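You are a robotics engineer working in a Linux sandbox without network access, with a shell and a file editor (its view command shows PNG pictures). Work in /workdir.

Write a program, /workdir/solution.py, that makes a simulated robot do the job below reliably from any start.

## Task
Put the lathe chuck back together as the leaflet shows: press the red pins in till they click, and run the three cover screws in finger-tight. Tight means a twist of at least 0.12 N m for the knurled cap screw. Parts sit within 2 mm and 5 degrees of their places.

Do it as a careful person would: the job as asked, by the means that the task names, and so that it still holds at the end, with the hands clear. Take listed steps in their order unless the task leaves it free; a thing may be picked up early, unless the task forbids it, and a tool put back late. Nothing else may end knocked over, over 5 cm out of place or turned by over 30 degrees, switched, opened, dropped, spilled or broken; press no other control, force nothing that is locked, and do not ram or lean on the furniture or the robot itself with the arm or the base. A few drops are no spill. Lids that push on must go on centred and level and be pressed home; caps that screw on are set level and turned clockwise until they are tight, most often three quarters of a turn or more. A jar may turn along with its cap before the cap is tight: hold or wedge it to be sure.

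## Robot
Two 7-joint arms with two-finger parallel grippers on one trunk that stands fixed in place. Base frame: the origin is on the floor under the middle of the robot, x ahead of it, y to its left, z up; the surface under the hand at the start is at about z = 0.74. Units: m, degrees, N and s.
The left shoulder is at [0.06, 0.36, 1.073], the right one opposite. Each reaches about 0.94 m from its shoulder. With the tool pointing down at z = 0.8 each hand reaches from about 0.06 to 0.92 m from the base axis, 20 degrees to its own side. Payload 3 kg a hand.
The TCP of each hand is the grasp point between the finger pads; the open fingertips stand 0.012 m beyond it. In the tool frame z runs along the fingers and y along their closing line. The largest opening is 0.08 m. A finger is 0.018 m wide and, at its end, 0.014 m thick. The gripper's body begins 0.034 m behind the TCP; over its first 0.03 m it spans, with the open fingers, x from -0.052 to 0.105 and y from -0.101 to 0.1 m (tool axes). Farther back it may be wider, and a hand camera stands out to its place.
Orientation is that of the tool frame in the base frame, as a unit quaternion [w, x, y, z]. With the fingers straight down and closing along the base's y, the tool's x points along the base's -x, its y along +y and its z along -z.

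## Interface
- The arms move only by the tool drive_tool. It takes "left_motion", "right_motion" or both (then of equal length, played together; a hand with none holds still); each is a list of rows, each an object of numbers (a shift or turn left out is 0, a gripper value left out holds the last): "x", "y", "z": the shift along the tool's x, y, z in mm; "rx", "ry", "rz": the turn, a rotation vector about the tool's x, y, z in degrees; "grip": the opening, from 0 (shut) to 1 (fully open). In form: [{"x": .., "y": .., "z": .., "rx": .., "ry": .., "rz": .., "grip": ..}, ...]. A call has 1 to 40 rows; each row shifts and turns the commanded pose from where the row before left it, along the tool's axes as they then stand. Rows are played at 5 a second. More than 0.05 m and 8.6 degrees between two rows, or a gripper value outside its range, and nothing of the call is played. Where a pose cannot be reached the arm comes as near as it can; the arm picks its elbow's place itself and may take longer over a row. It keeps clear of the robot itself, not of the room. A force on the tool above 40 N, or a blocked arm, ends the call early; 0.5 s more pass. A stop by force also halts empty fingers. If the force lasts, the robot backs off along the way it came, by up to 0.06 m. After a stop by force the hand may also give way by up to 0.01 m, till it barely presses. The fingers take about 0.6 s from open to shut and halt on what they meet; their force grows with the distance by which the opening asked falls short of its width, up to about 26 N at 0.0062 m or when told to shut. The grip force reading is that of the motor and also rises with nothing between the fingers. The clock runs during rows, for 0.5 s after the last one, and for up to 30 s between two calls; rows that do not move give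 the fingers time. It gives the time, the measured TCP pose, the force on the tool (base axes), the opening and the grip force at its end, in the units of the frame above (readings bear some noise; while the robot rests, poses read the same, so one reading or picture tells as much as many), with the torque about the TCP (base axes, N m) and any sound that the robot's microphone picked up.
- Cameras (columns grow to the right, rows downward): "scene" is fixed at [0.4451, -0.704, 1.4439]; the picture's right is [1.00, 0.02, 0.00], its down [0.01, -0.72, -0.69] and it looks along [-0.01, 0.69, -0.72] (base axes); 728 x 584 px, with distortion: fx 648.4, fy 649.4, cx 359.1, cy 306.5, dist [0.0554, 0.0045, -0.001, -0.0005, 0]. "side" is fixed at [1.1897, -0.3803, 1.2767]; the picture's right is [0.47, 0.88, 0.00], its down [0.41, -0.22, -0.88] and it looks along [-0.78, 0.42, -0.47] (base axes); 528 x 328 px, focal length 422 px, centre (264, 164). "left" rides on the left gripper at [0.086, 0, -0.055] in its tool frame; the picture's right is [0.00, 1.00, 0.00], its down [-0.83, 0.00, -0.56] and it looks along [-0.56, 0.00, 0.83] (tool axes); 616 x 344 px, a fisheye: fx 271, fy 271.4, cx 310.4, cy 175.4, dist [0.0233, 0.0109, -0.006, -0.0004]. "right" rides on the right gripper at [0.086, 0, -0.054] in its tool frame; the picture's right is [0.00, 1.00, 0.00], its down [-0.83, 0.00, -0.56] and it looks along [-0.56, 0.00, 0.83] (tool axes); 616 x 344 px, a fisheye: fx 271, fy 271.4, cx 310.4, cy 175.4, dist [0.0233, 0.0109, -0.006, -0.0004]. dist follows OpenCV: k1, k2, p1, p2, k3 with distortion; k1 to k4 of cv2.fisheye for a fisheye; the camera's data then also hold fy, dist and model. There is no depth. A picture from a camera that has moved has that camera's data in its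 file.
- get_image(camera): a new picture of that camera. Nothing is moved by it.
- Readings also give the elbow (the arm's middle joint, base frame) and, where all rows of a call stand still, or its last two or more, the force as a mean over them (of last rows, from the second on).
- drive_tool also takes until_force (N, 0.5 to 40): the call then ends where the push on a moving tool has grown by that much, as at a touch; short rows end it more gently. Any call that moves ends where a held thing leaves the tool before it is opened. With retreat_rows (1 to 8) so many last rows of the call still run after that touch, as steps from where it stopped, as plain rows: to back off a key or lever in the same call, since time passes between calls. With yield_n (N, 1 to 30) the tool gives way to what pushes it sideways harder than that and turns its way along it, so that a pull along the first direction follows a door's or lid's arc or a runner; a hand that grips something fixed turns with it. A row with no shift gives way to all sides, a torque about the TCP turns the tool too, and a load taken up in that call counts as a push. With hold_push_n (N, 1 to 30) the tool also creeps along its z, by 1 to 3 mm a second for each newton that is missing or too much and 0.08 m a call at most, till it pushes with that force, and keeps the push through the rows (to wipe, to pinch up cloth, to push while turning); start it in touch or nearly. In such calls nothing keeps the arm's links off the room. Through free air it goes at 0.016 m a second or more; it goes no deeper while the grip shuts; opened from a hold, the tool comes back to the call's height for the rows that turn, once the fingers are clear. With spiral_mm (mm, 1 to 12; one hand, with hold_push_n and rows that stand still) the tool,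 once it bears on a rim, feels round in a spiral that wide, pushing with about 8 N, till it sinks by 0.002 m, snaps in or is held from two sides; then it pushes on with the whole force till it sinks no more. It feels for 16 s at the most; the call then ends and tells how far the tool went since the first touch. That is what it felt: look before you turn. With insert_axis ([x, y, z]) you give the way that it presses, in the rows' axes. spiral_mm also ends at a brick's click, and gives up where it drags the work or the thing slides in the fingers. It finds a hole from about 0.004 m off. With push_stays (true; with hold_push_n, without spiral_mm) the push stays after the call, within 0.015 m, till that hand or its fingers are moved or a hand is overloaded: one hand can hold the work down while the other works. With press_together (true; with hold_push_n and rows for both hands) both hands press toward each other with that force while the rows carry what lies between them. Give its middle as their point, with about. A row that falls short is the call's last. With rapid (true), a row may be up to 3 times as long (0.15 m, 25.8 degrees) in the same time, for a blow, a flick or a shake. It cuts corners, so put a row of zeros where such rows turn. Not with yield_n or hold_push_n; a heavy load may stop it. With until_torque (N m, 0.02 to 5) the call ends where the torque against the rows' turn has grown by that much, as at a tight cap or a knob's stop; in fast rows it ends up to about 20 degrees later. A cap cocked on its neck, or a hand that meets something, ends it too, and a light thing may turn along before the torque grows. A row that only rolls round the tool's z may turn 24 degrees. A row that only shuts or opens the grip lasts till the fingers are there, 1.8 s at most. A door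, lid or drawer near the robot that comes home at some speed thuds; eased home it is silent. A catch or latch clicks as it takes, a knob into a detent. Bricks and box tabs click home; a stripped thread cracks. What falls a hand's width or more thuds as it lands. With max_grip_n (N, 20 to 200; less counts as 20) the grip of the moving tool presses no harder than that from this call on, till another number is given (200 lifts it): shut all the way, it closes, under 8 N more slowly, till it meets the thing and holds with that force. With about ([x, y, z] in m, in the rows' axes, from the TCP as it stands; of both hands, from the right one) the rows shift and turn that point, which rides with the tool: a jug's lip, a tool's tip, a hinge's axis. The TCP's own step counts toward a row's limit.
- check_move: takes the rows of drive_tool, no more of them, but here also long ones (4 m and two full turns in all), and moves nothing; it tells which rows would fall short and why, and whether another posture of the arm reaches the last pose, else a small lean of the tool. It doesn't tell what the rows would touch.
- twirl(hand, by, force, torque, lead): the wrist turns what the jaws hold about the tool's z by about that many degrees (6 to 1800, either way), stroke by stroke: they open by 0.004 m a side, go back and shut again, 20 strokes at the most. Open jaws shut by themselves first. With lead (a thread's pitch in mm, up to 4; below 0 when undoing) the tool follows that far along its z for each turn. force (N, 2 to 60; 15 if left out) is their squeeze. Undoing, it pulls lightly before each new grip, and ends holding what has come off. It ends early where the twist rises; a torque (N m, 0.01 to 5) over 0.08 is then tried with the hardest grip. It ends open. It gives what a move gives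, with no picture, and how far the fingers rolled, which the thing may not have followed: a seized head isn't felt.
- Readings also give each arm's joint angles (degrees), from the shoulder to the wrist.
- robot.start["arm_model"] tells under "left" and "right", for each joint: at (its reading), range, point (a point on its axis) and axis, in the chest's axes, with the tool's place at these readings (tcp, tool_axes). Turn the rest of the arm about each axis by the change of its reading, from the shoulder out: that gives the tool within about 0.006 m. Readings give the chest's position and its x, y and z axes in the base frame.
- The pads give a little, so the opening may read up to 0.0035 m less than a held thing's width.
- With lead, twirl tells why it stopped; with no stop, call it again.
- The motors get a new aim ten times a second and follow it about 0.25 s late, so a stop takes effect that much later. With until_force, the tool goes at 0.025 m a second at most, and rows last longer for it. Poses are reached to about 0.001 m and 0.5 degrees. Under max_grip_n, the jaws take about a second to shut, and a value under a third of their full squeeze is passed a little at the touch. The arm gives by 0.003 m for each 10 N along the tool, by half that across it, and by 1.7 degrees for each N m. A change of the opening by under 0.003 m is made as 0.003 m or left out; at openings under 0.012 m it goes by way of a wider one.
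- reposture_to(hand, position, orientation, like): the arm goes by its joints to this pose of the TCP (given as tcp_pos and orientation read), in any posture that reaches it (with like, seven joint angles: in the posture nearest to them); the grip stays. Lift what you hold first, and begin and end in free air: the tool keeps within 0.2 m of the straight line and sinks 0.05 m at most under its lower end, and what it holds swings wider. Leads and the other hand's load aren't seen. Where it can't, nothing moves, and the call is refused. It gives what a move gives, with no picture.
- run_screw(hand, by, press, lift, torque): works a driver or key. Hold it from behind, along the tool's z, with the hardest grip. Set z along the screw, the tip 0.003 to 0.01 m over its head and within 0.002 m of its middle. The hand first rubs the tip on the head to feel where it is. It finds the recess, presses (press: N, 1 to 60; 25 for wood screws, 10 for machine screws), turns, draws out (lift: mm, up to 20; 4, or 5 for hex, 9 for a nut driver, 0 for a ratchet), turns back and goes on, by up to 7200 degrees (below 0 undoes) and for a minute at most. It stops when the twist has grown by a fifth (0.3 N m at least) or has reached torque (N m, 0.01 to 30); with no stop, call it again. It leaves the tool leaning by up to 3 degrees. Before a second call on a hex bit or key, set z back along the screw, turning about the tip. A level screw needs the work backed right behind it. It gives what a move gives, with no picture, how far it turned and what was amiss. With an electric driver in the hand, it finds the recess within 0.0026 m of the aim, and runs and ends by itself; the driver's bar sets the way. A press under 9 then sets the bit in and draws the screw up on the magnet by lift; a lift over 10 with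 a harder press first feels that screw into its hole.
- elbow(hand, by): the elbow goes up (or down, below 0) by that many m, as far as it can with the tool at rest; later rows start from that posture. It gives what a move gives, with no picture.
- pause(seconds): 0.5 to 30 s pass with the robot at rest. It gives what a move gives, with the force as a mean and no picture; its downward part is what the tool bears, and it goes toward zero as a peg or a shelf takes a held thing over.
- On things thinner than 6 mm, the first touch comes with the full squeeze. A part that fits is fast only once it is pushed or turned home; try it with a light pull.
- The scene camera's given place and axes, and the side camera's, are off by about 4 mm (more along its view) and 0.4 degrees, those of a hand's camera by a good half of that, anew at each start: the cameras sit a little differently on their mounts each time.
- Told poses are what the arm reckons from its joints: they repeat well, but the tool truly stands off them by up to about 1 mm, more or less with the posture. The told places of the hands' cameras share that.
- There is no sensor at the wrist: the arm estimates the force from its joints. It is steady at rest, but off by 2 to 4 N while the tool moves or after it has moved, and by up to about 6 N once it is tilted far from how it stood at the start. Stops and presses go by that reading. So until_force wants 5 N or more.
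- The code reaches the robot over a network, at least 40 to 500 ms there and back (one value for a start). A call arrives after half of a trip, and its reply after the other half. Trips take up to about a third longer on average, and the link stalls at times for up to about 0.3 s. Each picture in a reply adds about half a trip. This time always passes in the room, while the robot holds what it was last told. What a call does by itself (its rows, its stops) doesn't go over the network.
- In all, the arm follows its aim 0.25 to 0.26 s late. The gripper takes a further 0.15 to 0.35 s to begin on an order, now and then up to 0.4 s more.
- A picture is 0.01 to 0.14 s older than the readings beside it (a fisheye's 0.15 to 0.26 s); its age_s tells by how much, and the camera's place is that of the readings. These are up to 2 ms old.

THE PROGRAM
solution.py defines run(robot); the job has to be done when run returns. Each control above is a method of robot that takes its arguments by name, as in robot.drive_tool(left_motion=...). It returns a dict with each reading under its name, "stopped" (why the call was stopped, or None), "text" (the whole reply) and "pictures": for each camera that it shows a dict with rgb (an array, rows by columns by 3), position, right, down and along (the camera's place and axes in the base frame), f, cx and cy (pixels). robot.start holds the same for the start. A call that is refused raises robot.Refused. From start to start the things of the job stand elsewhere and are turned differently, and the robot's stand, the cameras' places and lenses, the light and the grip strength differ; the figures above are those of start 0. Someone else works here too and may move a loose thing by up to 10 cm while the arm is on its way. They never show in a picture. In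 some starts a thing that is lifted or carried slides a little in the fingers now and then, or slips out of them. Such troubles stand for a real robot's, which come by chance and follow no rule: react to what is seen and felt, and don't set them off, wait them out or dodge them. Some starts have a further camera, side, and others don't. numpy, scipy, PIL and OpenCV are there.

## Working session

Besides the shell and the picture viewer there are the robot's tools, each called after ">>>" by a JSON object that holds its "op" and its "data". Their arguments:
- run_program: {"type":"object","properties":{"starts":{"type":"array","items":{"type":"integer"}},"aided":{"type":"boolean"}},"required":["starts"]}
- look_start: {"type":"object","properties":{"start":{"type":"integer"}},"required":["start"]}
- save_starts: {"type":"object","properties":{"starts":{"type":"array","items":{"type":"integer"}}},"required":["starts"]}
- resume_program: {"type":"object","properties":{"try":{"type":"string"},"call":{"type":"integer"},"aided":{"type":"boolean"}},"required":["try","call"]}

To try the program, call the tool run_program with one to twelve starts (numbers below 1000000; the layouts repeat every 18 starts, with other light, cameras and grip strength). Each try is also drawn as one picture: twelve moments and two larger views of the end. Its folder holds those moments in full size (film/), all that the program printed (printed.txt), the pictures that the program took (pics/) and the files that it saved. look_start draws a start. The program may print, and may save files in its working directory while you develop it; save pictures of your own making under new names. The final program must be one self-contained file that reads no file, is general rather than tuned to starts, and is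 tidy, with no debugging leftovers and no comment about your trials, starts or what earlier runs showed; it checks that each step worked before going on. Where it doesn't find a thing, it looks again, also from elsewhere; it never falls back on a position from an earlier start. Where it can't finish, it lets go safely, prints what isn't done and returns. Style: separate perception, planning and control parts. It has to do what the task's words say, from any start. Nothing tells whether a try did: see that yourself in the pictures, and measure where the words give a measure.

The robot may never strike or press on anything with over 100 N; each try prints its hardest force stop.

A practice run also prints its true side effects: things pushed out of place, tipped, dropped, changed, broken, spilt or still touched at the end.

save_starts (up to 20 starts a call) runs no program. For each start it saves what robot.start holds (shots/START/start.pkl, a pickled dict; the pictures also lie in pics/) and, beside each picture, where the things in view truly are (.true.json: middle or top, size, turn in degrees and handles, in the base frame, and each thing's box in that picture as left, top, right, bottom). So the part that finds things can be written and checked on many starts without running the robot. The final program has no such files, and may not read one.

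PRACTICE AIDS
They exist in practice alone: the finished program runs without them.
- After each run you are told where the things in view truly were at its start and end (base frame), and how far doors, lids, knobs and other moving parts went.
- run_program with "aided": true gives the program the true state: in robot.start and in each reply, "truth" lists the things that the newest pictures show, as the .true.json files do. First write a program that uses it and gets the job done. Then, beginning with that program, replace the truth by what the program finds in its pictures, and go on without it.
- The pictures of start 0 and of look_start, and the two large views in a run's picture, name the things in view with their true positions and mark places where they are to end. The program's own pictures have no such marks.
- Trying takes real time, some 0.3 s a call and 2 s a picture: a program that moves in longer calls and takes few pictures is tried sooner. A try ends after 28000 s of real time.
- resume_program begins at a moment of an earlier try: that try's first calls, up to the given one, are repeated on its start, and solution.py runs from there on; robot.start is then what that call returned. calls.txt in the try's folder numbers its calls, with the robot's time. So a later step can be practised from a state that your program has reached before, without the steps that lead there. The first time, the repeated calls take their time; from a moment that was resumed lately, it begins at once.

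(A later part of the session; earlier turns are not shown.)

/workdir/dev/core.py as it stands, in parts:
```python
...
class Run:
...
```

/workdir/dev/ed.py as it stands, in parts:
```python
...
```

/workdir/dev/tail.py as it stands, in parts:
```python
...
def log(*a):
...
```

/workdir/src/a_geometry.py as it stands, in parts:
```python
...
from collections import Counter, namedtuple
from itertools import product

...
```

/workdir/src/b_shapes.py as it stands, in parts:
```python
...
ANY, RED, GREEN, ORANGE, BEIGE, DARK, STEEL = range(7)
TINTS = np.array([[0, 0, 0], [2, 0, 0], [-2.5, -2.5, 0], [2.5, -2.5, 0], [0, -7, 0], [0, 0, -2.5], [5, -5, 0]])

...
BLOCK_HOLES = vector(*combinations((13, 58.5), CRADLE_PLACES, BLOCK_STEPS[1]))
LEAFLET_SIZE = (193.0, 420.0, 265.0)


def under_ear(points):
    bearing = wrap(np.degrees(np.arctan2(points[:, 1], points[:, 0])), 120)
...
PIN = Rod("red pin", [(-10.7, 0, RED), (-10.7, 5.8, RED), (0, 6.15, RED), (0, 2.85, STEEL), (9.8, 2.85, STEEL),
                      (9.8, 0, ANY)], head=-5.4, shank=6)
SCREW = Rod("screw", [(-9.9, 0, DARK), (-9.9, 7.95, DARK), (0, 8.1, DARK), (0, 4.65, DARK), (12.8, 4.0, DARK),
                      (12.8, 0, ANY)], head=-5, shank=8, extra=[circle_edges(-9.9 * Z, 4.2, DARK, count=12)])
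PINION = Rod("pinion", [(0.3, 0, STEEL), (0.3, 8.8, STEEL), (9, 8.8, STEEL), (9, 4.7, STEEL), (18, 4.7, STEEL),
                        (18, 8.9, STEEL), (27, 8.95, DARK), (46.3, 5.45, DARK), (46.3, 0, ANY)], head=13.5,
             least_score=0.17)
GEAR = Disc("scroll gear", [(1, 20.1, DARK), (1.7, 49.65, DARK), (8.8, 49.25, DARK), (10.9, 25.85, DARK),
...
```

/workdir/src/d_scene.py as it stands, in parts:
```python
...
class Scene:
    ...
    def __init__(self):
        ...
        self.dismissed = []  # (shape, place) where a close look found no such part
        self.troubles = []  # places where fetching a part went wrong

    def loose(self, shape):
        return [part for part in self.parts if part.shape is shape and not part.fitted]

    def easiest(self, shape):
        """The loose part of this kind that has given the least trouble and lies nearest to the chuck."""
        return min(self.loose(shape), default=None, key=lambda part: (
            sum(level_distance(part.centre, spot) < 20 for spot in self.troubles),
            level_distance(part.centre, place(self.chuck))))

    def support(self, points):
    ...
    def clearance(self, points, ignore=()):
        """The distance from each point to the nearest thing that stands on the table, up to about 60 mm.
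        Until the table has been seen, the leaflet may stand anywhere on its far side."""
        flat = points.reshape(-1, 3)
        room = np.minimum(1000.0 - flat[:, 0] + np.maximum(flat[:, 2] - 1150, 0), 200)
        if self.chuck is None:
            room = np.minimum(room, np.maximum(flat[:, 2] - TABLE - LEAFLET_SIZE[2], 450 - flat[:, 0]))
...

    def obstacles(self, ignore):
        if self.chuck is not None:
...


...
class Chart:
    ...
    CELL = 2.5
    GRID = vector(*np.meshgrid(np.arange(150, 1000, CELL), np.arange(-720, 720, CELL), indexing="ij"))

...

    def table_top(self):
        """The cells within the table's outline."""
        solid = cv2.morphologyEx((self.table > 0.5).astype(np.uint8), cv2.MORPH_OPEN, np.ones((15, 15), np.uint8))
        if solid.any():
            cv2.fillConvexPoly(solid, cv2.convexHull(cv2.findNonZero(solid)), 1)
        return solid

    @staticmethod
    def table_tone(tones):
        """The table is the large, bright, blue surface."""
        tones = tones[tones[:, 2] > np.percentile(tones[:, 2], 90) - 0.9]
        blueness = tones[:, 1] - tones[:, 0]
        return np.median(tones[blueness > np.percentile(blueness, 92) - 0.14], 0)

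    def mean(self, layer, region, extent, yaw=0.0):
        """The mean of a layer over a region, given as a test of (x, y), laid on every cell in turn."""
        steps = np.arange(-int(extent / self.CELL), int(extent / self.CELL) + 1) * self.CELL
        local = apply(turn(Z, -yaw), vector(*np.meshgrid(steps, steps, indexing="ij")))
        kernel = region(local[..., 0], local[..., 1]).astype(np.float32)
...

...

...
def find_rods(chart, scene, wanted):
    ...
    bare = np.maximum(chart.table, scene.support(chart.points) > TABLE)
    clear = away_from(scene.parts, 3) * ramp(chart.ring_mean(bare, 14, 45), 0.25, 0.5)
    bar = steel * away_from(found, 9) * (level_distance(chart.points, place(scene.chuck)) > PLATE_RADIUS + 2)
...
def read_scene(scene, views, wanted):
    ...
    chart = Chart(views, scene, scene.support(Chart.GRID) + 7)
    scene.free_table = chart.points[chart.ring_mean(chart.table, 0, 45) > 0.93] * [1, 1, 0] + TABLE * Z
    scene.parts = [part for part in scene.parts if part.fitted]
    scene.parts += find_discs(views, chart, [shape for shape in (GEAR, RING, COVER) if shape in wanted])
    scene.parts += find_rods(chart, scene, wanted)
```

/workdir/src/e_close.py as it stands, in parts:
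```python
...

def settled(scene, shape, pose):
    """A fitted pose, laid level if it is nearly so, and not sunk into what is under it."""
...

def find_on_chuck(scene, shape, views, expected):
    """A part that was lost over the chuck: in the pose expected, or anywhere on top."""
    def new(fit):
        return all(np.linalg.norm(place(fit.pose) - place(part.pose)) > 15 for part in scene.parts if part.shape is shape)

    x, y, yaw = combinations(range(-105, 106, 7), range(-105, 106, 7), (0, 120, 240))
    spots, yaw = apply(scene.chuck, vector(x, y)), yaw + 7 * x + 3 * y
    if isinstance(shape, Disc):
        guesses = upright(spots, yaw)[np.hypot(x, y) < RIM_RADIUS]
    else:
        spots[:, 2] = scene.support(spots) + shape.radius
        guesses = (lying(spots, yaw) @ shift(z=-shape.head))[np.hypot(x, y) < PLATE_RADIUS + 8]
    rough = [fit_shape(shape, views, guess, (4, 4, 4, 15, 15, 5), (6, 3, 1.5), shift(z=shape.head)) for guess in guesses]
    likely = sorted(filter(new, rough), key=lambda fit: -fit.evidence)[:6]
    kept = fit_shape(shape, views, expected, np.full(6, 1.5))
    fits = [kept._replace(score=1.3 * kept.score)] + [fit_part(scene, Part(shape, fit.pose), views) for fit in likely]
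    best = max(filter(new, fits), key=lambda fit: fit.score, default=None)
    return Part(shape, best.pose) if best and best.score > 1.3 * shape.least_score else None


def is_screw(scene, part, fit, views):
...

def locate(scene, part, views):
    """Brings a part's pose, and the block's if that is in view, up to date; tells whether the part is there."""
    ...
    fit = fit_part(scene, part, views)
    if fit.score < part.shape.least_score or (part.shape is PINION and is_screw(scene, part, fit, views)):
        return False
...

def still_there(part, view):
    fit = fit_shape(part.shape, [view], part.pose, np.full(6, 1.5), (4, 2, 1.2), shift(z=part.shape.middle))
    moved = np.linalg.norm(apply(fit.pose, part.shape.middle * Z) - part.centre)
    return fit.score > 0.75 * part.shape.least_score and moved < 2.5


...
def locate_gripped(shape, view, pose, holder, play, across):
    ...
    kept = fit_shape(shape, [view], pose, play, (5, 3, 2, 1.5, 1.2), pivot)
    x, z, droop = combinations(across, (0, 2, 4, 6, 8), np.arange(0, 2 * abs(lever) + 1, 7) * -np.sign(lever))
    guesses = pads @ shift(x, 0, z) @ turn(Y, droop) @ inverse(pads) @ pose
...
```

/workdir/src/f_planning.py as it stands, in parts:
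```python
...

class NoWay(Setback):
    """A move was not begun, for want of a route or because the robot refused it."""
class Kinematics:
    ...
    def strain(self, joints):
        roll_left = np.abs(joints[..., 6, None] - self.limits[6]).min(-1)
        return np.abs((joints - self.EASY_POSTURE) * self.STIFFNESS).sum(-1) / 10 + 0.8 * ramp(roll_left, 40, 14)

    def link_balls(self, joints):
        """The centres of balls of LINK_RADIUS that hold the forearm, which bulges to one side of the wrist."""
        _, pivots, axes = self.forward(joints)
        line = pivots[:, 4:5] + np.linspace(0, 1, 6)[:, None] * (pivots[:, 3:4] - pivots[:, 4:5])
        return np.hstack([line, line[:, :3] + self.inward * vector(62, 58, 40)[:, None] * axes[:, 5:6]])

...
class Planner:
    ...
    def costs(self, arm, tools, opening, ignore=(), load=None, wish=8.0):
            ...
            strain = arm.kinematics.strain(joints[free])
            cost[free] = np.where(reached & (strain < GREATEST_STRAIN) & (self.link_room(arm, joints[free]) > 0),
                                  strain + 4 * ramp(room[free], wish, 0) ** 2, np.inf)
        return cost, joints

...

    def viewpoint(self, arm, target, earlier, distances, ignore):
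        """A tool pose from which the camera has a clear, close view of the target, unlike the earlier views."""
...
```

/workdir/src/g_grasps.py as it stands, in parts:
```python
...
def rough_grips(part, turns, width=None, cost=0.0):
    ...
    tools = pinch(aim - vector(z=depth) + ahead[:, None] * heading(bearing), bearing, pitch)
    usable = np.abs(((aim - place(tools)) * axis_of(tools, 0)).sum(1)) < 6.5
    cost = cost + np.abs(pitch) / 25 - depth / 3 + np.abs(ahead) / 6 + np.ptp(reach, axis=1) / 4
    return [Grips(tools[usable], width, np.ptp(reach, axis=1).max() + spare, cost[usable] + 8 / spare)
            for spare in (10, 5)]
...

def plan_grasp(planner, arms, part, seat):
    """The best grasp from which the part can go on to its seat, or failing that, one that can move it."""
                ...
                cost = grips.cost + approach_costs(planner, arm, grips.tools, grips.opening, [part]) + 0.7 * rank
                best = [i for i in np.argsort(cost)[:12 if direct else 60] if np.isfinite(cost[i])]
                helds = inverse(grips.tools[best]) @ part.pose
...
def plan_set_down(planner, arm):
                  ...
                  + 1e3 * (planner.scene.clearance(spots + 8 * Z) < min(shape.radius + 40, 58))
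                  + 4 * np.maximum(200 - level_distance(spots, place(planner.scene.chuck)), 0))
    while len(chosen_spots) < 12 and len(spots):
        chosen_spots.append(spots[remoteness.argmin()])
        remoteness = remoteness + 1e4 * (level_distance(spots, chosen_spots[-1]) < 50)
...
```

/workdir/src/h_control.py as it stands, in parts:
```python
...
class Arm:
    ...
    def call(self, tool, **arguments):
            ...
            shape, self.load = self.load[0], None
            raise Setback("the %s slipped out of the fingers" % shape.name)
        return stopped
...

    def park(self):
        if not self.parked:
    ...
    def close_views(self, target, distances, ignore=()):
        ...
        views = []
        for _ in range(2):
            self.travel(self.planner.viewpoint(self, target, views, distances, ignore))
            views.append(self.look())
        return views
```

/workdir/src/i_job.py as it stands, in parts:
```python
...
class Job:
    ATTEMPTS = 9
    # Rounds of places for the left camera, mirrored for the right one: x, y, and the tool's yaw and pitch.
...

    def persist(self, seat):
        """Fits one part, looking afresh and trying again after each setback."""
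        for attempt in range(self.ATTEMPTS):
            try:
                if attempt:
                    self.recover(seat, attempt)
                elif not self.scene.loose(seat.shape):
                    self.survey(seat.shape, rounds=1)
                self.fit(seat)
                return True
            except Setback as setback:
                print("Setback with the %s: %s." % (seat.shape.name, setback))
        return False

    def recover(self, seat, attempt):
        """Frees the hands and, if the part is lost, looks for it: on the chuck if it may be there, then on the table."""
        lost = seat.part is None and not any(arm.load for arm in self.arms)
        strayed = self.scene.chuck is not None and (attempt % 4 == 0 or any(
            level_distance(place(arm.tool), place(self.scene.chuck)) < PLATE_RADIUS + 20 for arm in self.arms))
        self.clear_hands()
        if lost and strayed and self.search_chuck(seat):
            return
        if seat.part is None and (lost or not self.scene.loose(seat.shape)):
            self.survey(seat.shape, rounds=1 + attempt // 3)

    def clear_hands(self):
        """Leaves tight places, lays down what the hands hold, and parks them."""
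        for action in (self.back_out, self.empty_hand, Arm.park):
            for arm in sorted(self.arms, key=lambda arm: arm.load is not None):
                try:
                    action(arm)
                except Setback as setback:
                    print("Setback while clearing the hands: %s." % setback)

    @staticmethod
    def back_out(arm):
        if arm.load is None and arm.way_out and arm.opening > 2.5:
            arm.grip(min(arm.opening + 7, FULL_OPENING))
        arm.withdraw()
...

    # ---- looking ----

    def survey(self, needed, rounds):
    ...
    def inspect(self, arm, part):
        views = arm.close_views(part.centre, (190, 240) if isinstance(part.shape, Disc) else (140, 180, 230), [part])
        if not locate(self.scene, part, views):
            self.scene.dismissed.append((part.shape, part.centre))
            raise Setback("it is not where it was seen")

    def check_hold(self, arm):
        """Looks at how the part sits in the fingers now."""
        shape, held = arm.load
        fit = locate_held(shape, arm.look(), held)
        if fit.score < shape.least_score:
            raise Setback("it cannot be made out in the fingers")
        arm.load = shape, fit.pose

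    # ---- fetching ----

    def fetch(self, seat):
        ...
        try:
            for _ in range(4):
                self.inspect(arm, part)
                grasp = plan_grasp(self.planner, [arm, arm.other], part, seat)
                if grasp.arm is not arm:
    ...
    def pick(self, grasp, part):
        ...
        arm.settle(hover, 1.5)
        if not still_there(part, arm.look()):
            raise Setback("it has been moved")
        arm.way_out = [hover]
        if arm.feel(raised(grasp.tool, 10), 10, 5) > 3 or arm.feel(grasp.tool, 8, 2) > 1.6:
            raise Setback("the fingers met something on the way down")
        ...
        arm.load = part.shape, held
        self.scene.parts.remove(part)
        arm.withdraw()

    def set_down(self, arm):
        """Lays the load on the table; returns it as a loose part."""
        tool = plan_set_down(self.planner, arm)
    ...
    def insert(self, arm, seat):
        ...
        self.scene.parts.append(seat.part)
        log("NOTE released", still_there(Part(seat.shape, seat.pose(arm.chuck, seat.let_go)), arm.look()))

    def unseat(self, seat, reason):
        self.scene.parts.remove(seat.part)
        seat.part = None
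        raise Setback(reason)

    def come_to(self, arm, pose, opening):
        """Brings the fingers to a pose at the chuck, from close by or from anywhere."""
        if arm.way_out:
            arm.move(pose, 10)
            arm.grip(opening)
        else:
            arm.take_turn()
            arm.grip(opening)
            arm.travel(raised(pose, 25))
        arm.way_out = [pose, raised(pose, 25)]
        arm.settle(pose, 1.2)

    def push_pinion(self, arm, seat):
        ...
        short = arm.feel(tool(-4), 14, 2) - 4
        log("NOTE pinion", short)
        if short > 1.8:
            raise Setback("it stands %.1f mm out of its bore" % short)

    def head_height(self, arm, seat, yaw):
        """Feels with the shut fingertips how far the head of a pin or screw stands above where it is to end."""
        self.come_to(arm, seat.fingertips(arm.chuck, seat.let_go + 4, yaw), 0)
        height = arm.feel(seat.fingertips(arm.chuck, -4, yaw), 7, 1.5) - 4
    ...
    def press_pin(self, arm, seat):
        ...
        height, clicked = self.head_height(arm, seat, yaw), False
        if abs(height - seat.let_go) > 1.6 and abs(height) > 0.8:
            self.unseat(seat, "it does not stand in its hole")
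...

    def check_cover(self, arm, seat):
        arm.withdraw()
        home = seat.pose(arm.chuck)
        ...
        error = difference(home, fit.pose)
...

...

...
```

View /workdir/dev/m.png

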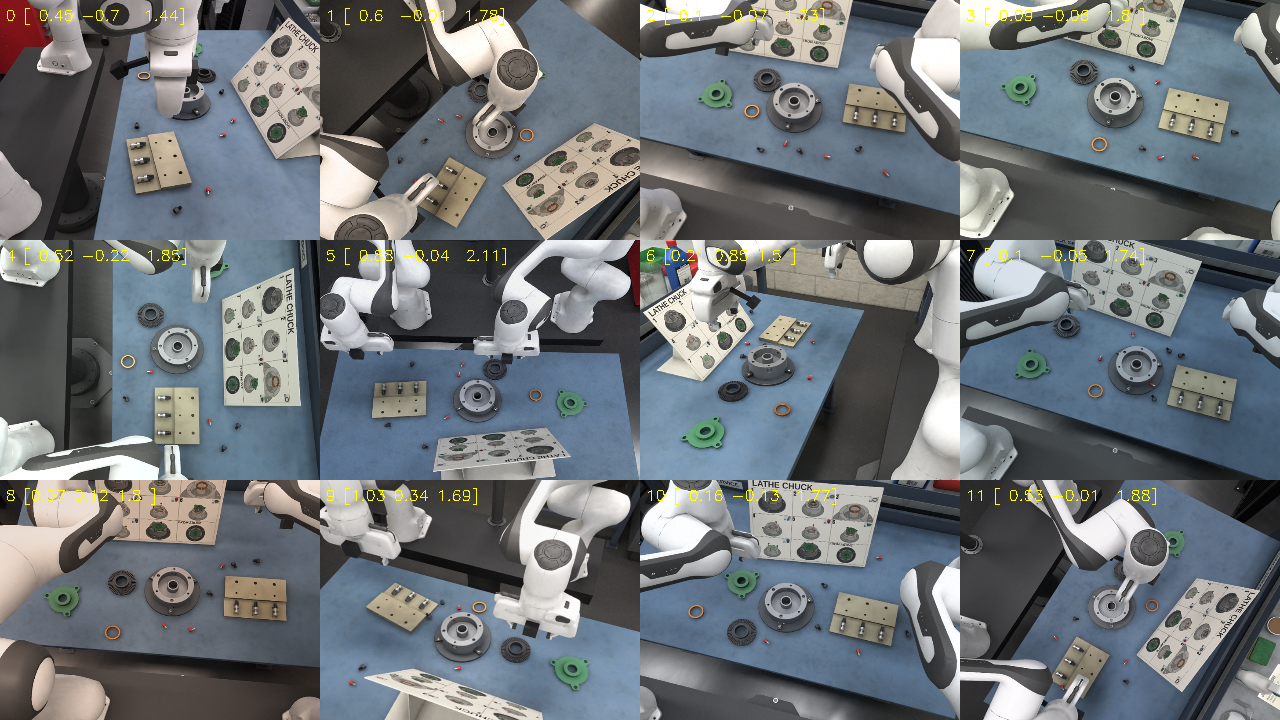

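```bash
cd /workdir && python - <<'E'
import sys; sys.path.insert(0,'dev')
from ed import *
sub('src/b_shapes.py',
 ('TINTS = np.array([[0, 0, 0], [2, 0, 0],','TINTS = np.array([[0, 0, 0], [2, 1.2, 0],'),
 ('head=-5.4, shank=6)','head=-5.4, shank=6, least_score=0.31)'),
 ('''head=-5, shank=8, extra=[circle_edges(-9.9 * Z, 4.2, DARK, count=12)])''','''head=-5, shank=8, least_score=0.27,
            extra=[circle_edges(-9.9 * Z, 4.2, DARK, count=12)])'''),
 ('least_score=0.17)','least_score=0.21)'))
sub('src/d_scene.py',
 ('''        self.troubles = []  # places where fetching a part went wrong
''','''        self.troubles = []  # places where fetching a part went wrong
        self.misses = []  # tool poses in which the fingers got no hold
'''),
 ('''        Until the table has been seen, the leaflet may stand anywhere on its far side."""
        flat = points.reshape(-1, 3)
        room = np.minimum(1000.0 - flat[:, 0] + np.maximum(flat[:, 2] - 1150, 0), 200)
''','''        Until the table has been seen, the leaflet may stand anywhere on its far side."""
        flat = points.reshape(-1, 3)
        room = np.minimum(np.min([box_distance(flat, *box) for box in BENCH_BACK], 0), 200)
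'''),
 ('''    def obstacles(self, ignore):''','''    def sight(self, eyes, target, ignore=()):
        """How far the line of sight from each eye to the target keeps from the things on the table."""
        line = target + np.linspace(0.06, 0.7, 22)[:, None] * (eyes - target)[..., None, :]
        return self.clearance(line, ignore).min(-1)

    def over_chuck(self, point, margin=0.0):
        return self.chuck is not None and level_distance(point, place(self.chuck)) < RIM_RADIUS + margin

    def obstacles(self, ignore):'''),
 ('''    def table_top(self):
        """The cells within the table's outline."""
        solid = cv2.morphologyEx((self.table > 0.5).astype(np.uint8), cv2.MORPH_OPEN, np.ones((15, 15), np.uint8))
        if solid.any():
            cv2.fillConvexPoly(solid, cv2.convexHull(cv2.findNonZero(solid)), 1)
        return solid
''','''    def table_top(self):
        """The cells within the table's outline."""
        solid = cv2.morphologyEx((self.table > 0.5).astype(np.uint8), cv2.MORPH_OPEN, np.ones((15, 15), np.uint8))
        if solid.any():
            cv2.fillConvexPoly(solid, cv2.convexHull(cv2.findNonZero(solid)), 1)
        return solid

    def in_the_open(self):
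        """The cells that are not under the shelf at the table's far edge."""
        return np.roll(self.table_top(), -int(70 / self.CELL), 0) * (self.points[..., 0] < 920)
'''),
 ('clear = away_from(scene.parts, 3) * ramp(','clear = chart.in_the_open() * away_from(scene.parts, 3) * ramp('),
 ('''    scene.free_table = chart.points[chart.ring_mean(chart.table, 0, 45) > 0.93] * [1, 1, 0] + TABLE * Z
    scene.parts = [part for part in scene.parts if part.fitted]
''','''    free = chart.in_the_open() * chart.ring_mean(chart.table, 0, 45) > 0.93
    scene.free_table = chart.points[free] * [1, 1, 0] + TABLE * Z
    scene.parts = [part for part in scene.parts if part.fitted or scene.over_chuck(part.centre)]
'''))
sub('src/b_shapes.py',('LEAFLET_SIZE = (193.0, 420.0, 265.0)\n','''LEAFLET_SIZE = (193.0, 420.0, 265.0)
# Boxes (low corner, high corner) in which the bench's back and its shelf may be.
BENCH_BACK = [((1000, -2000, 0), (2000, 2000, 1200)), ((900, -2000, 950), (2000, 2000, 1200))]
'''))
between('src/e_close.py','def find_on_chuck(','def locate(scene','''def find_on_chuck(scene, shape, views, expected):
    """A part that was lost over the chuck: in the pose expected, or anywhere on top."""
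    def new(pose):
        return all(np.linalg.norm(place(pose) - place(part.pose)) > 15 for part in scene.parts if part.shape is shape)

    centres = apply(scene.chuck, vector(*combinations(*2 * [np.arange(-75, 76, 50)])))
    if isinstance(shape, Disc):
        guesses = upright(centres / 2 + place(expected) / 2)
    else:
        guesses = [pose for centre in centres for pose in rod_guesses(scene, shape, views, centre, 25)[:4]]
    rough = [fit_shape(shape, views, guess, (4, 4, 4, 15, 15, 5), (6, 3, 1.5), shift(z=shape.head))
             for guess in guesses if new(guess)]
    fits = [fit_part(scene, Part(shape, fit.pose), views) for fit in sorted(rough, key=lambda fit: -fit.score)[:4]]
    kept = fit_shape(shape, views, expected, np.full(6, 1.5))
    fits.append(kept._replace(score=1.2 * kept.score))
    best = max((fit for fit in fits if new(fit.pose)), key=lambda fit: fit.score, default=None)
    return Part(shape, best.pose) if best and best.score > 1.15 * shape.least_score else None


''')
sub('src/e_close.py',
 ('''    if fit.score < part.shape.least_score or (part.shape is PINION and is_screw(scene, part, fit, views)):''','''    if fit.score < part.shape.least_score:'''),
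 ('''def still_there(part, view):
    fit = fit_shape(part.shape, [view], part.pose, np.full(6, 1.5), (4, 2, 1.2), shift(z=part.shape.middle))
    moved = np.linalg.norm(apply(fit.pose, part.shape.middle * Z) - part.centre)
    return fit.score > 0.75 * part.shape.least_score and moved < 2.5
''','''def has_moved(scene, part, view):
    """Whether a picture in which the part should show fails to show it there."""
    fit = fit_shape(part.shape, [view], part.pose, np.full(6, 1.5), (4, 2, 1.2), shift(z=part.shape.middle))
    moved = np.linalg.norm(apply(fit.pose, part.shape.middle * Z) - part.centre)
    return (fit.score < GLANCE_SCORE or moved > 2.5) and scene.sight(place(view.pose), part.centre, [part]) > 3
'''),
 ('np.arange(0, 2 * abs(lever) + 1, 7) * -np.sign(lever))','np.arange(0, min(2 * abs(lever), 14) + 1, 7) * -np.sign(lever))'),
 ('''def settled(scene, shape, pose):''','''GLANCE_SCORE = 0.17  # how well a part has to fit a single picture, where its pose is nearly known


def settled(scene, shape, pose):'''))
sub('src/f_planning.py',
 ('''class NoWay(Setback):''','''class Lost(Setback):
    """A part has left the fingers, or is not where it was put."""


class NoWay(Setback):'''),
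 ('''        roll_left = np.abs(joints[..., 6, None] - self.limits[6]).min(-1)
        return np.abs((joints - self.EASY_POSTURE) * self.STIFFNESS).sum(-1) / 10 + 0.8 * ramp(roll_left, 40, 14)
''','''        return np.abs((joints - self.EASY_POSTURE) * self.STIFFNESS).sum(-1) / 10

    def cramp(self, joints):
        """How near the wrist is to the end of its roll, and the elbow to being folded up."""
        roll_left = np.abs(joints[..., 6, None] - self.limits[6]).min(-1)
        return 0.8 * ramp(roll_left, 40, 14) + 2.5 * ramp(joints[..., 3], 150, 168)
'''),
 ('''            cost[free] = np.where(reached & (strain < GREATEST_STRAIN) & (self.link_room(arm, joints[free]) > 0),
                                  strain + 4 * ramp(room[free], wish, 0) ** 2, np.inf)
''','''            cost[free] = np.where(reached & (strain < GREATEST_STRAIN) & (self.link_room(arm, joints[free]) > 0),
                                  strain + arm.kinematics.cramp(joints[free]) + 4 * ramp(room[free], wish, 0) ** 2, np.inf)
'''))
between('src/f_planning.py','    def viewpoint(',None,'''    def viewpoints(self, arm, target, earlier, distances, ignore):
        """The best tool poses from which the camera has a clear, close view of the target, unlike the earlier views."""
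        yaw, pitch, distance = combinations(np.arange(0, 360, 30), (-22, 0, 18, 34), distances)
        tools = downward(np.zeros(3), yaw, pitch)
        cameras = tools @ arm.mount
        eyes = target - distance[:, None] * axis_of(cameras)
        tools = frame(origin=eyes - place(cameras)) @ tools
        cost, joints = self.costs(arm, raised(tools, -18), FULL_OPENING, wish=15)
        cost += 6 * ramp(self.scene.sight(eyes, target, ignore), 6, 0)
        cost += distance / 40 + np.abs(pitch) / 25 + np.abs(joints - arm.joints).max(1) / 120
        for view in earlier:
            cost += 6 * ramp(angle_between(eyes - target, place(view.pose) - target), 45, 15)
        return [tools[i] for i in np.argsort(cost)[:9:3] if np.isfinite(cost[i])]


''')
sub('src/h_control.py',
 ('''            raise Setback("the %s slipped out of the fingers" % shape.name)''','''            raise Lost("the %s slipped out of the fingers" % shape.name)'''),
 ('''        for _ in range(2):
            self.travel(self.planner.viewpoint(self, target, views, distances, ignore))
            views.append(self.look())
        return views
''','''        for _ in range(2):
            self.travel_to_any(self.planner.viewpoints(self, target, views, distances, ignore))
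            views.append(self.look())
        return views
'''),
 ('''    def park(self):''','''    def travel_to_any(self, goals):
        for goal in goals:
            with suppress(NoWay):
                return self.travel(goal)
        raise NoWay("the %s hand cannot get there" % self.side)

    def park(self):'''))
sub('src/a_geometry.py',('from itertools import product','from contextlib import suppress\nfrom itertools import product'))
sub('src/g_grasps.py',
 ('''    usable = np.abs(((aim - place(tools)) * axis_of(tools, 0)).sum(1)) < 6.5
    cost = cost + np.abs(pitch) / 25 - depth / 3 + np.abs(ahead) / 6 + np.ptp(reach, axis=1) / 4
''','''    sideways, outward = (((aim - place(tools)) * axis_of(tools, index)).sum(1) for index in (0, 2))
    usable = (np.abs(sideways) < 6.5) & (outward < FINGERTIP - 2)
    cost = cost + np.abs(pitch) / 25 + outward / 2 + np.abs(sideways) / 5 + np.ptp(reach, axis=1) / 4
'''),
 ('''                best = [i for i in np.argsort(cost)[:12''','''                cost += np.array([0, 3, np.inf])[np.minimum(misses(planner.scene, grips.tools), 2)]
                best = [i for i in np.argsort(cost)[:12'''),
 ('''def plan_grasp(''','''def misses(scene, tools):
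    """How often the fingers have got no hold in about these poses."""
    return sum(((np.linalg.norm(place(tools) - place(missed), axis=1) < 4)
                & (angle_between(axis_of(tools, 0), axis_of(missed, 0)) < 9) for missed in scene.misses),
               np.zeros(len(tools), int))


def plan_grasp('''),
 ('''                  + 4 * np.maximum(200 - level_distance(spots, place(planner.scene.chuck)), 0))
''','''                  + 4 * np.maximum(200 - level_distance(spots, place(planner.scene.chuck)), 0)
                  + 10 * sum(np.maximum(440 - level_distance(spots, shoulder), 0) for shoulder in planner.shoulders))
'''))
between('src/i_job.py','    def persist(','    @staticmethod\n    def back_out','''    def persist(self, seat):
        """Fits one part, looking afresh and trying again after each setback."""
        lost = False
        for attempt in range(self.ATTEMPTS):
            try:
                if attempt:
                    self.recover(seat, attempt, lost)
                elif not self.scene.loose(seat.shape):
                    self.survey(seat.shape, rounds=1)
                self.fit(seat)
                return True
            except Setback as setback:
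                print("Setback with the %s: %s." % (seat.shape.name, setback))
                lost = isinstance(setback, Lost)
        return False

    def recover(self, seat, attempt, lost):
        """Frees the hands, and looks for a part that is astray: on the chuck if it may be there, then on the table.
        A pinion hardly shows against the gear's teeth, so there it is looked for last."""
        astray = seat.part is None and not any(arm.load for arm in self.arms)
        fell_on_chuck = lost and any(self.scene.over_chuck(place(arm.tool), 50) for arm in self.arms)
        self.clear_hands()
        if astray and seat.arm and (attempt % 4 == 0 or (fell_on_chuck and seat.shape is not PINION)):
            if self.search_chuck(seat):
                return
        if seat.part is None and (astray or not self.scene.loose(seat.shape)):
            self.survey(seat.shape, rounds=1 + attempt // 3)

    def clear_hands(self):
        """Leaves tight places, lays down what the hands hold, and parks them."""
        for action in (self.back_out, self.empty_hand, Arm.park, self.let_go):
            for arm in sorted(self.arms, key=lambda arm: arm.load is not None):
                try:
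                    action(arm)
                except Setback as setback:
                    print("Setback while clearing the hands: %s." % setback)

''')
sub('src/i_job.py',
 ('ATTEMPTS = 9','ATTEMPTS = 11'),
 ('if astray and seat.arm and (attempt','if astray and self.left.chuck is not None and (attempt'),
 ('''    # ---- looking ----
''','''    @staticmethod
    def let_go(arm):
        """The last resort for a load: it is lowered where the hand is, until it touches."""
        if arm.load:
            arm.way_out = [arm.tool]
            arm.feel(raised(arm.tool, TABLE - arm.tool[2, 3]), 6, 10)
            arm.release(min(arm.opening + 10, FULL_OPENING))
            arm.withdraw()

    # ---- looking ----
'''),
 ('''        views = arm.close_views(part.centre, (190, 240) if isinstance(part.shape, Disc) else (140, 180, 230), [part])
        if not locate(self.scene, part, views):
            self.scene.dismissed.append((part.shape, part.centre))
            raise Setback("it is not where it was seen")
''','''        views = arm.close_views(part.centre, (190, 240) if isinstance(part.shape, Disc) else (140, 180, 230), [part])
        if not locate(self.scene, part, views):
            self.scene.parts.remove(part)
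            self.scene.dismissed.append((part.shape, part.centre))
            raise Setback("it is not where it was seen")

    def inspect_with_either(self, arm, part):
        """Has the other arm look if this one cannot; returns the one that did."""
        with suppress(NoWay):
            self.inspect(arm, part)
            return arm
        self.scene.dismissed.append((part.shape, part.centre))
        self.inspect(arm.other, part)
        return arm.other
'''),
 ('''        if fit.score < shape.least_score:
            raise Setback("it cannot be made out in the fingers")''','''        if fit.score < GLANCE_SCORE:
            raise Setback("it cannot be made out in the fingers")'''),
 ('''            if fit.score < shape.least_score:
                raise Setback("the other hand cannot make it out")''','''            if fit.score < GLANCE_SCORE:
                raise Setback("the other hand cannot make it out")'''),
 ('''            for _ in range(4):
                self.inspect(arm, part)
''','''            for _ in range(4):
                arm = self.inspect_with_either(arm, part)
'''),
 ('''        if not still_there(part, arm.look()):
            raise Setback("it has been moved")
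        arm.way_out = [hover]
''','''        if has_moved(self.scene, part, arm.look()):
            raise Setback("it has been moved")
        arm.way_out = [hover]
        self.scene.misses.append(grasp.tool)
'''),
 ('''        self.scene.parts.remove(part)
        arm.withdraw()

    def set_down''','''        self.scene.parts.remove(part)
        arm.withdraw()
        self.scene.misses.pop()

    def set_down'''),
 ('''        log("NOTE released", still_there(Part(seat.shape, seat.pose(arm.chuck, seat.let_go)), arm.look()))
''',''),
 ('''        seat.part = None
        raise Setback(reason)''','''        seat.part = None
        raise Lost(reason)'''),
 ('''        if arm.way_out:
            arm.move(pose, 10)
            arm.grip(opening)
        else:
            arm.take_turn()
            arm.grip(opening)
            arm.travel(raised(pose, 25))
        arm.way_out = [pose, raised(pose, 25)]
        arm.settle(pose, 1.2)
''','''        if not arm.way_out:
            arm.take_turn()
            arm.grip(opening)
            arm.travel(raised(pose, 25))
        arm.way_out = [pose, raised(pose, 25)]
        arm.settle(pose, 1.2)
        arm.grip(opening)
'''),
 ('''        log("NOTE pinion", short)
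        if short > 1.8:''','''        log("NOTE pinion", short)
        if short < -1.4:
            self.unseat(seat, "it is not in its bore")
        if short > 1.5:'''),
 ('seat.fingertips(arm.chuck, seat.let_go + 4, yaw), 0)','seat.fingertips(arm.chuck, seat.let_go + 5, yaw), 0)'),
 ('''        if abs(height - seat.let_go) > 1.6 and abs(height) > 0.8:''','''        if not (3.6 < height < 8.5 or abs(height) < 1.2):'''))
between('src/i_job.py','    def check_cover(','    def start_thread(','''    def check_cover(self, arm, seat):
        """Looks whether the cover lies flat with its ears over the holes; if not, it counts as loose again."""
        arm.withdraw()
        home, cover = seat.pose(arm.chuck), seat.part
        fit = locate_disc(cover, arm.close_views(place(home), (170, 210), [cover]))
        error = wrap(difference(home, fit.pose), 120)
        log("NOTE cover", error)
        if fit.score < COVER.least_score:
            self.unseat(seat, "it is not on the chuck")
        if np.abs(error).max() > 1.7:
            cover.pose, cover.fitted, seat.part = fit.pose, False, None
            raise Setback("it does not lie in its place")

''')
E
cd dev; python k1.py | awk '{print $1,$2,$(NF-12),$(NF-11),$(NF-10),$(NF-9),$(NF-8),$(NF-7),$(NF-6),$(NF-5),$(NF-4),$(NF-3),$(NF-2),$(NF-1),$NF}' | grep -E "\[-(1|0\.[0-9])" | cut -c1-120 | head -30; cat p2.py | head -50
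```

```text
2 21 kept 0.29 14.8 | chosen 0.29 14.8 [-1. -0. -0.01] [-0.1 -0. -0.2]
2 31 kept 0.26 12.5 | chosen 0.26 12.5 [-1. -0. -0.] [-0.1 0. -0.1]
3 43 0.41 27.5 | chosen 0.41 27.5 [ 1. 0.01 -0.01] [-0.3 0.2 -0.4]
3 48 0.20 7.6 | chosen 0.29 14.6 [-0.99 0. 0.1 ] [0.3 0.1 0.9]
5 21 21.6 | chosen 0.35 21.6 [ 1. -0.01 -0. ] [-0.1 -0.3 -0.1]
5 26 0.41 26.9 | chosen 0.41 26.9 [1. 0.01 0. ] [-0.3 0.1 -0.2]
5 31 kept 0.34 17.2 | chosen 0.34 17.2 [-1. 0.01 -0.01] [-0.1 0.2 -0.3]
6 44 24.7 | chosen 0.38 24.7 [ 1. -0.02 0.01] [-0.2 -0.3 0. ]
6 49 0.28 14.4 | chosen 0.28 14.4 [-1. 0. -0.] [-0. 0.1 -0. ]
8 26 28.8 | chosen 0.43 28.8 [ 1. 0.01 -0.01] [-0.1 0. 0. ]
8 31 kept 0.30 16.9 | chosen 0.30 16.9 [-1. -0. 0.02] [0. 0. 0.3]
10 21 25.0 | chosen 0.38 25.0 [ 1. -0.02 0. ] [-0.1 -0.5 -0.1]
10 26 kept 0.32 17.1 | chosen 0.32 17.1 [-1. -0.01 -0.01] [-0.1 -0.2 -0.4]
10 31 kept 0.28 13.9 | chosen 0.28 13.9 [-1. -0.01 -0.01] [-0.1 -0.3 -0.3]
12 26 kept 0.31 15.8 | chosen 0.31 15.8 [-1. -0.01 -0.01] [-0.1 -0.3 -0.2]
12 58 kept 0.31 16.5 | chosen 0.31 16.5 [-1. 0. 0.] [-0.1 0.1 -0.1]
12 62 kept 0.28 14.8 | chosen 0.28 14.8 [-1. -0. -0.01] [-0.2 -0. -0.4]
12 111 20.9 | chosen 0.34 20.9 [ 1. -0.01 0. ] [-0.2 -0.2 -0.1]
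13 21 21.8 | chosen 0.35 21.8 [ 1. -0.01 -0. ] [-0.1 -0.2 -0.1]
13 26 0.35 22.6 | chosen 0.35 22.6 [ 1. -0.02 0.01] [-0.3 -0.4 -0.1]
13 31 0.32 17.7 | chosen 0.32 17.7 [-1. 0.02 -0. ] [-0.3 0.3 -0.5]
14 23 | chosen 0.35 22.3 [ 1. -0.02 -0. ] [-0.1 -0.2 -0. ]
14 28 0.41 27.5 | chosen 0.41 27.5 [ 1. -0.02 0.01] [-0.2 -0.5 0.1]
14 33 kept 0.33 16.4 | chosen 0.33 16.4 [-1. 0.01 0.01] [0. 0.1 0.2]
14 43 kept 0.34 17.9 | chosen 0.34 17.9 [-1. 0. 0.01] [-0. -0.1 0.1]
15 21 0.28 14.8 | chosen 0.28 14.8 [-1. -0. 0.] [ 0. -0.1 0.1]
15 26 0.37 23.5 | chosen 0.37 23.5 [ 1. -0.01 0.01] [-0.2 -0.2 0.1]
15 31 kept 0.27 13.9 | chosen 0.27 13.9 [-1. 0. -0.01] [-0.2 0. -0.5]
16 26 kept 0.33 18.0 | chosen 0.33 18.0 [-1. -0.01 -0.01] [-0.2 -0.1 -0.5]
16 33 kept 0.32 17.6 | chosen 0.32 17.6 [-1. -0.01 -0.01] [-0.2 -0.1 -0.4]
from mock import *
def travel(a,goal):
    st=J.planner.route(a,goal,[]); put(a,goal,a.opening); N.append(sum(j is not None for _,j in st))
for s in map(int,sys.argv[1:]):
    J=job(s,int(os.environ.get('SEED',0))); P=J.planner; sc=J.scene; out=[]; t00=time.time()
    for seat in J.seats:
        t0=time.time(); N=[]; msg=''; part=sc.easiest(seat.shape)
        try:
            for a in J.arms: a.load=None; put(a,downward(vector(400,470*a.sign,1050),180))
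            arm=J.left if part.centre[1]>(150 if seat.shape in (PIN,SCREW) else 0) else J.right
            for k in range(4):
                V=[]
                for _ in range(2):
                    put(arm,arm.tool,80); t=P.viewpoint(arm,part.centre,V,(190,240) if isinstance(part.shape,Disc) else (140,180,230),[part]); travel(arm,t); V.append(namedtuple('V','pose')(t@arm.mount))
                g=plan_grasp(P,[arm,arm.other],part,seat)
                if g.arm is not arm: msg+='!'; travel(arm,downward(vector(400,470*arm.sign,1050),180)); arm=g.arm
                put(arm,arm.tool,g.opening); travel(arm,raised(g.tool,HOVER)); put(arm,raised(g.tool,HOVER),g.width or 18); arm.load=part.shape,inverse(g.tool)@part.pose; sc.parts.remove(part)
                msg+=arm.side[0]+("" if g.width else "?")+('' if abs(angle_between(axis_of(g.tool),-Z))<1 else '%d'%angle_between(axis_of(g.tool),-Z))
                if g.direct: break
                t=plan_set_down(P,arm); travel(arm,raised(t,HOVER)); part=Part(part.shape,t@arm.load[1]); msg+='v%d'%(90-angle_between(axis_of(part.pose),Z)); part.pose=lying(vector(*apply(part.pose,part.shape.head*Z)[:2],TABLE+part.shape.radius),yaw_of(part.pose,2))@shift(z=-part.shape.head) if isinstance(part.shape,Rod) else part.pose; arm.load=None; sc.parts.append(part)
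            else: raise Setback('never direct')
            if seat.shape in (PIN,SCREW):
                offer,take=plan_meeting(P,arm,place(seat.pose(sc.chuck))); travel(arm,offer); tk=arm.other; put(tk,tk.tool,24); T=offer@arm.load[1]@take; travel(tk,T@shift(z=-70)); put(tk,T,15)
                tk.load=seat.shape,shift(z=HEAD_GRIP); arm.load=None; put(arm,offer@shift(z=-50),22); travel(arm,downward(vector(400,470*arm.sign,1050),180)); arm=tk
            if seat.shape is SCREW:
                yaw,stroke=plan_stroke(P,arm,seat); roll=yaw_of(seat.pose(arm.chuck))-yaw; msg+='s%d'%stroke
            else:
                c=placing_costs(P,arm,seat,arm.load[1][None])[0]
                if not np.isfinite(c).any(): raise Setback('no placing')
                roll=seat.rolls[c.argmin()]
            T=seat.pose(arm.chuck,seat.entry+5)@turn(Z,roll)@inverse(arm.load[1]); travel(arm,T)
            if seat.shape is SCREW and abs(wrap(yaw_of(T)-yaw))>1: msg+='YAW%d'%wrap(yaw_of(T)-yaw)
            put(arm,raised(T,25),seat.release_opening); arm.load=None; sc.parts.append(Part(seat.shape,seat.pose(sc.chuck),True)); travel(arm,downward(vector(400,470*arm.sign,1050),180))
        except Setback as e:
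            msg+=' [%s %s at %s]'%(seat.angle,e,np.round(part.centre))
            if part in sc.parts: sc.parts.remove(part)
        out.append(msg+('*' if N and max(N)>1 else ''))
    print(s,' '.join(out),'t%.0f'%(time.time()-t00),flush=True)
```

```bash
cd /workdir && python - <<'E'
import sys; sys.path.insert(0,'dev')
from ed import *
sub('src/d_scene.py',('''    def easiest(self, shape):
        """The loose part of this kind that has given the least trouble and lies nearest to the chuck."""
        return min(self.loose(shape), default=None, key=lambda part: (
            sum(level_distance(part.centre, spot) < 20 for spot in self.troubles),
            level_distance(part.centre, place(self.chuck))))
''','''    def trouble_with(self, part):
        return sum(level_distance(part.centre, spot) < 20 for spot in self.troubles)

    def easiest(self, shape):
        """The loose part of this kind that has given the least trouble and lies nearest to the chuck."""
        return min(self.loose(shape),
                   key=lambda part: (self.trouble_with(part), level_distance(part.centre, place(self.chuck))))
'''))
sub('src/i_job.py',('if has_moved(self.scene, part, arm.look()):','if self.scene.trouble_with(part) < 2 and has_moved(self.scene, part, arm.look()):'))
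sub('dev/p2.py',('(140,180,230),[part]); travel','(140,180,230),[part])[0]; travel'),('P.viewpoint(','P.viewpoints('))
E
cd dev; export OMP_NUM_THREADS=1; (timeout 560 python p2.py 0 1 2 3 4 5 6 7 8 > p2a.txt 2>&1 & timeout 560 python p2.py 9 10 11 12 13 14 15 16 17 > p2b.txt 2>&1; wait); cat p2a.txt p2b.txt
```

```text
0 l !r !l !l !l rv0r r r l lv0ls240 !ls240 rs240 t44
1 l l r r r r?v0r r r l !l18v0ls240 rs240 rs240 t42
2 l l r r r r?v0r r r25v0r l rs240 rs240 rs240 t50
3 l l r r r r?v0r r !l l r?12v0rs240 rs240 rs240 t53
4 l r r r r r r r l rs240 r?v0rs240 rs240 t46
5 l l r r r !l r?v0r r l r11v0rs240 r34v0rs240 rv0rs240 t62
6 l l r r r r?v0r r?v0r !l l !l12v0ls240 rs240  [300 there is no clear way for the right hand at [ 878. -325.  748.]] t48
7 l l r !l r  [0 no hand can get at the red pin at [428. -73. 756.]] !l?v0l r6v0r l15 r?v0rs240 rv0rs240 rs240 t70
8 l l30 r r r !l r r l r?v0rs240 rs240 rs240 t67
9 l l r !l r !l?12v0l r?v0r  [240 there is no clear way for the right hand at [ 798. -153.  746.]] l rv4rs240 rv45rs240 rs240 t54
10 l l r r r !lv0l r  [240 there is no clear way for the right hand at [ 810. -276.  746.]]* l r?v0rs240 rv0rs240 rs240 t54
11 l l r r r r !l rv0r l rv0rs240 rs240 rv0rs240 t59
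12 l l r r r r?v0r r  [240 there is no clear way for the right hand at [ 831. -146.  746.]] l r?v0rs240 rs240 rs240 t44
13 l r r r r  [0 no hand can get at the red pin at [525. 144. 746.]] r?11v0r r l rv0rs240 r?v0rs240 r?v0rs240 t60
14 l l !l r r r?v0r r?v0r  [240 there is no clear way for the right hand at [ 812. -187.  746.]] l rv0rs240 rv0rs240 r?11v0rs240 t58
15 l l r r7 r r r?v0r r l r?v0rs240 rv0rs240 rv0rs240 t66
16 !r l r r r  [0 no hand can get at the red pin at [599. -62. 756.]] !l r?45v0r l rv0rs240 r?34v0rs240 rs240 t91
17 l !r r7 r r !l !lv0l r l rv0rs240 rv0rs240 rv0rs240 t69
```

```bash
cd /workdir; sed -i 's/np.arange(150, 1000, CELL)/np.arange(150, 1150, CELL)/' src/d_scene.py; cd dev; cat > k7.py <<'E'
from core import *
ims=[]
for s in (2,3,5,6,8,10,12,13,14,15,16,17):
    r=Run('021_start%d'%s); vs=[r.view(i) for i in range(4)]; sc=Scene(); sc.leaflet=[f['pose'] for f in r.rec['fits'] if f['shape']=='leaflet'][0]
    c=Chart(vs,sc,TABLE); top=c.table_top(); far=(top*c.points[...,0]).max(0); near=np.where(top,c.points[...,0],2e3).min(0); ys=c.points[0,:,1]
    Y_=np.array([-450,-300,-150,0,150,300,450]); print(s,np.interp(Y_,ys,far).round(),np.interp(Y_,ys,near).round(),'leaflet %.0f'%sc.leaflet[0,3])
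    ims.append(cv2.resize((np.dstack([c.table,top*.5,c.dark])*255).astype(np.uint8)[::-1,::-1],None,fx=.55,fy=.55))
cv2.imwrite('m.png',np.vstack([np.hstack(ims[i:i+4]) for i in range(0,12,4)]))
E
python k7.py
```

```text
2 [982. 985. 985. 982. 980. 978. 975.] [280. 280. 280. 280. 280. 280. 280.] leaflet 807
3 [930. 935. 935. 930. 928. 922. 920.] [232. 230. 230. 230. 228. 228. 228.] leaflet 769
5 [935. 935. 935. 938. 938. 938. 922.] [232. 232. 230. 230. 230. 230. 232.] leaflet 708
6 [1078. 1078. 1075. 1075. 1075. 1072. 1072.] [380. 380. 380. 380. 380. 382. 382.] leaflet 908
8 [922. 932. 932. 925. 915. 908. 900.] [232. 232. 230. 230. 230. 230. 230.] leaflet 769
10 [982. 985. 985. 988. 988. 988. 980.] [282. 280. 280. 280. 280. 280. 280.] leaflet 818
12 [1075. 1075. 1075. 1075. 1072. 1072. 1072.] [380. 380. 380. 380. 378. 378. 378.] leaflet 931
13 [1040. 1040. 1040. 1040. 1040. 1040. 1038.] [332. 332. 332. 332. 332. 332. 332.] leaflet 877
14 [1040. 1042. 1040. 1015.  988.  962.  938.] [388. 332. 330. 330. 330. 330. 330.] leaflet 866
15 [1038. 1038. 1038. 1038. 1038. 1038. 1030.] [332. 332. 332. 332. 332. 332. 332.] leaflet 880
16 [988. 990. 990. 988. 988. 985. 978.] [282. 282. 282. 280. 280. 280. 280.] leaflet 822
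17 [935. 938. 938. 940. 940. 940. 928.] [230. 230. 230. 230. 230. 230. 230.] leaflet 759
```

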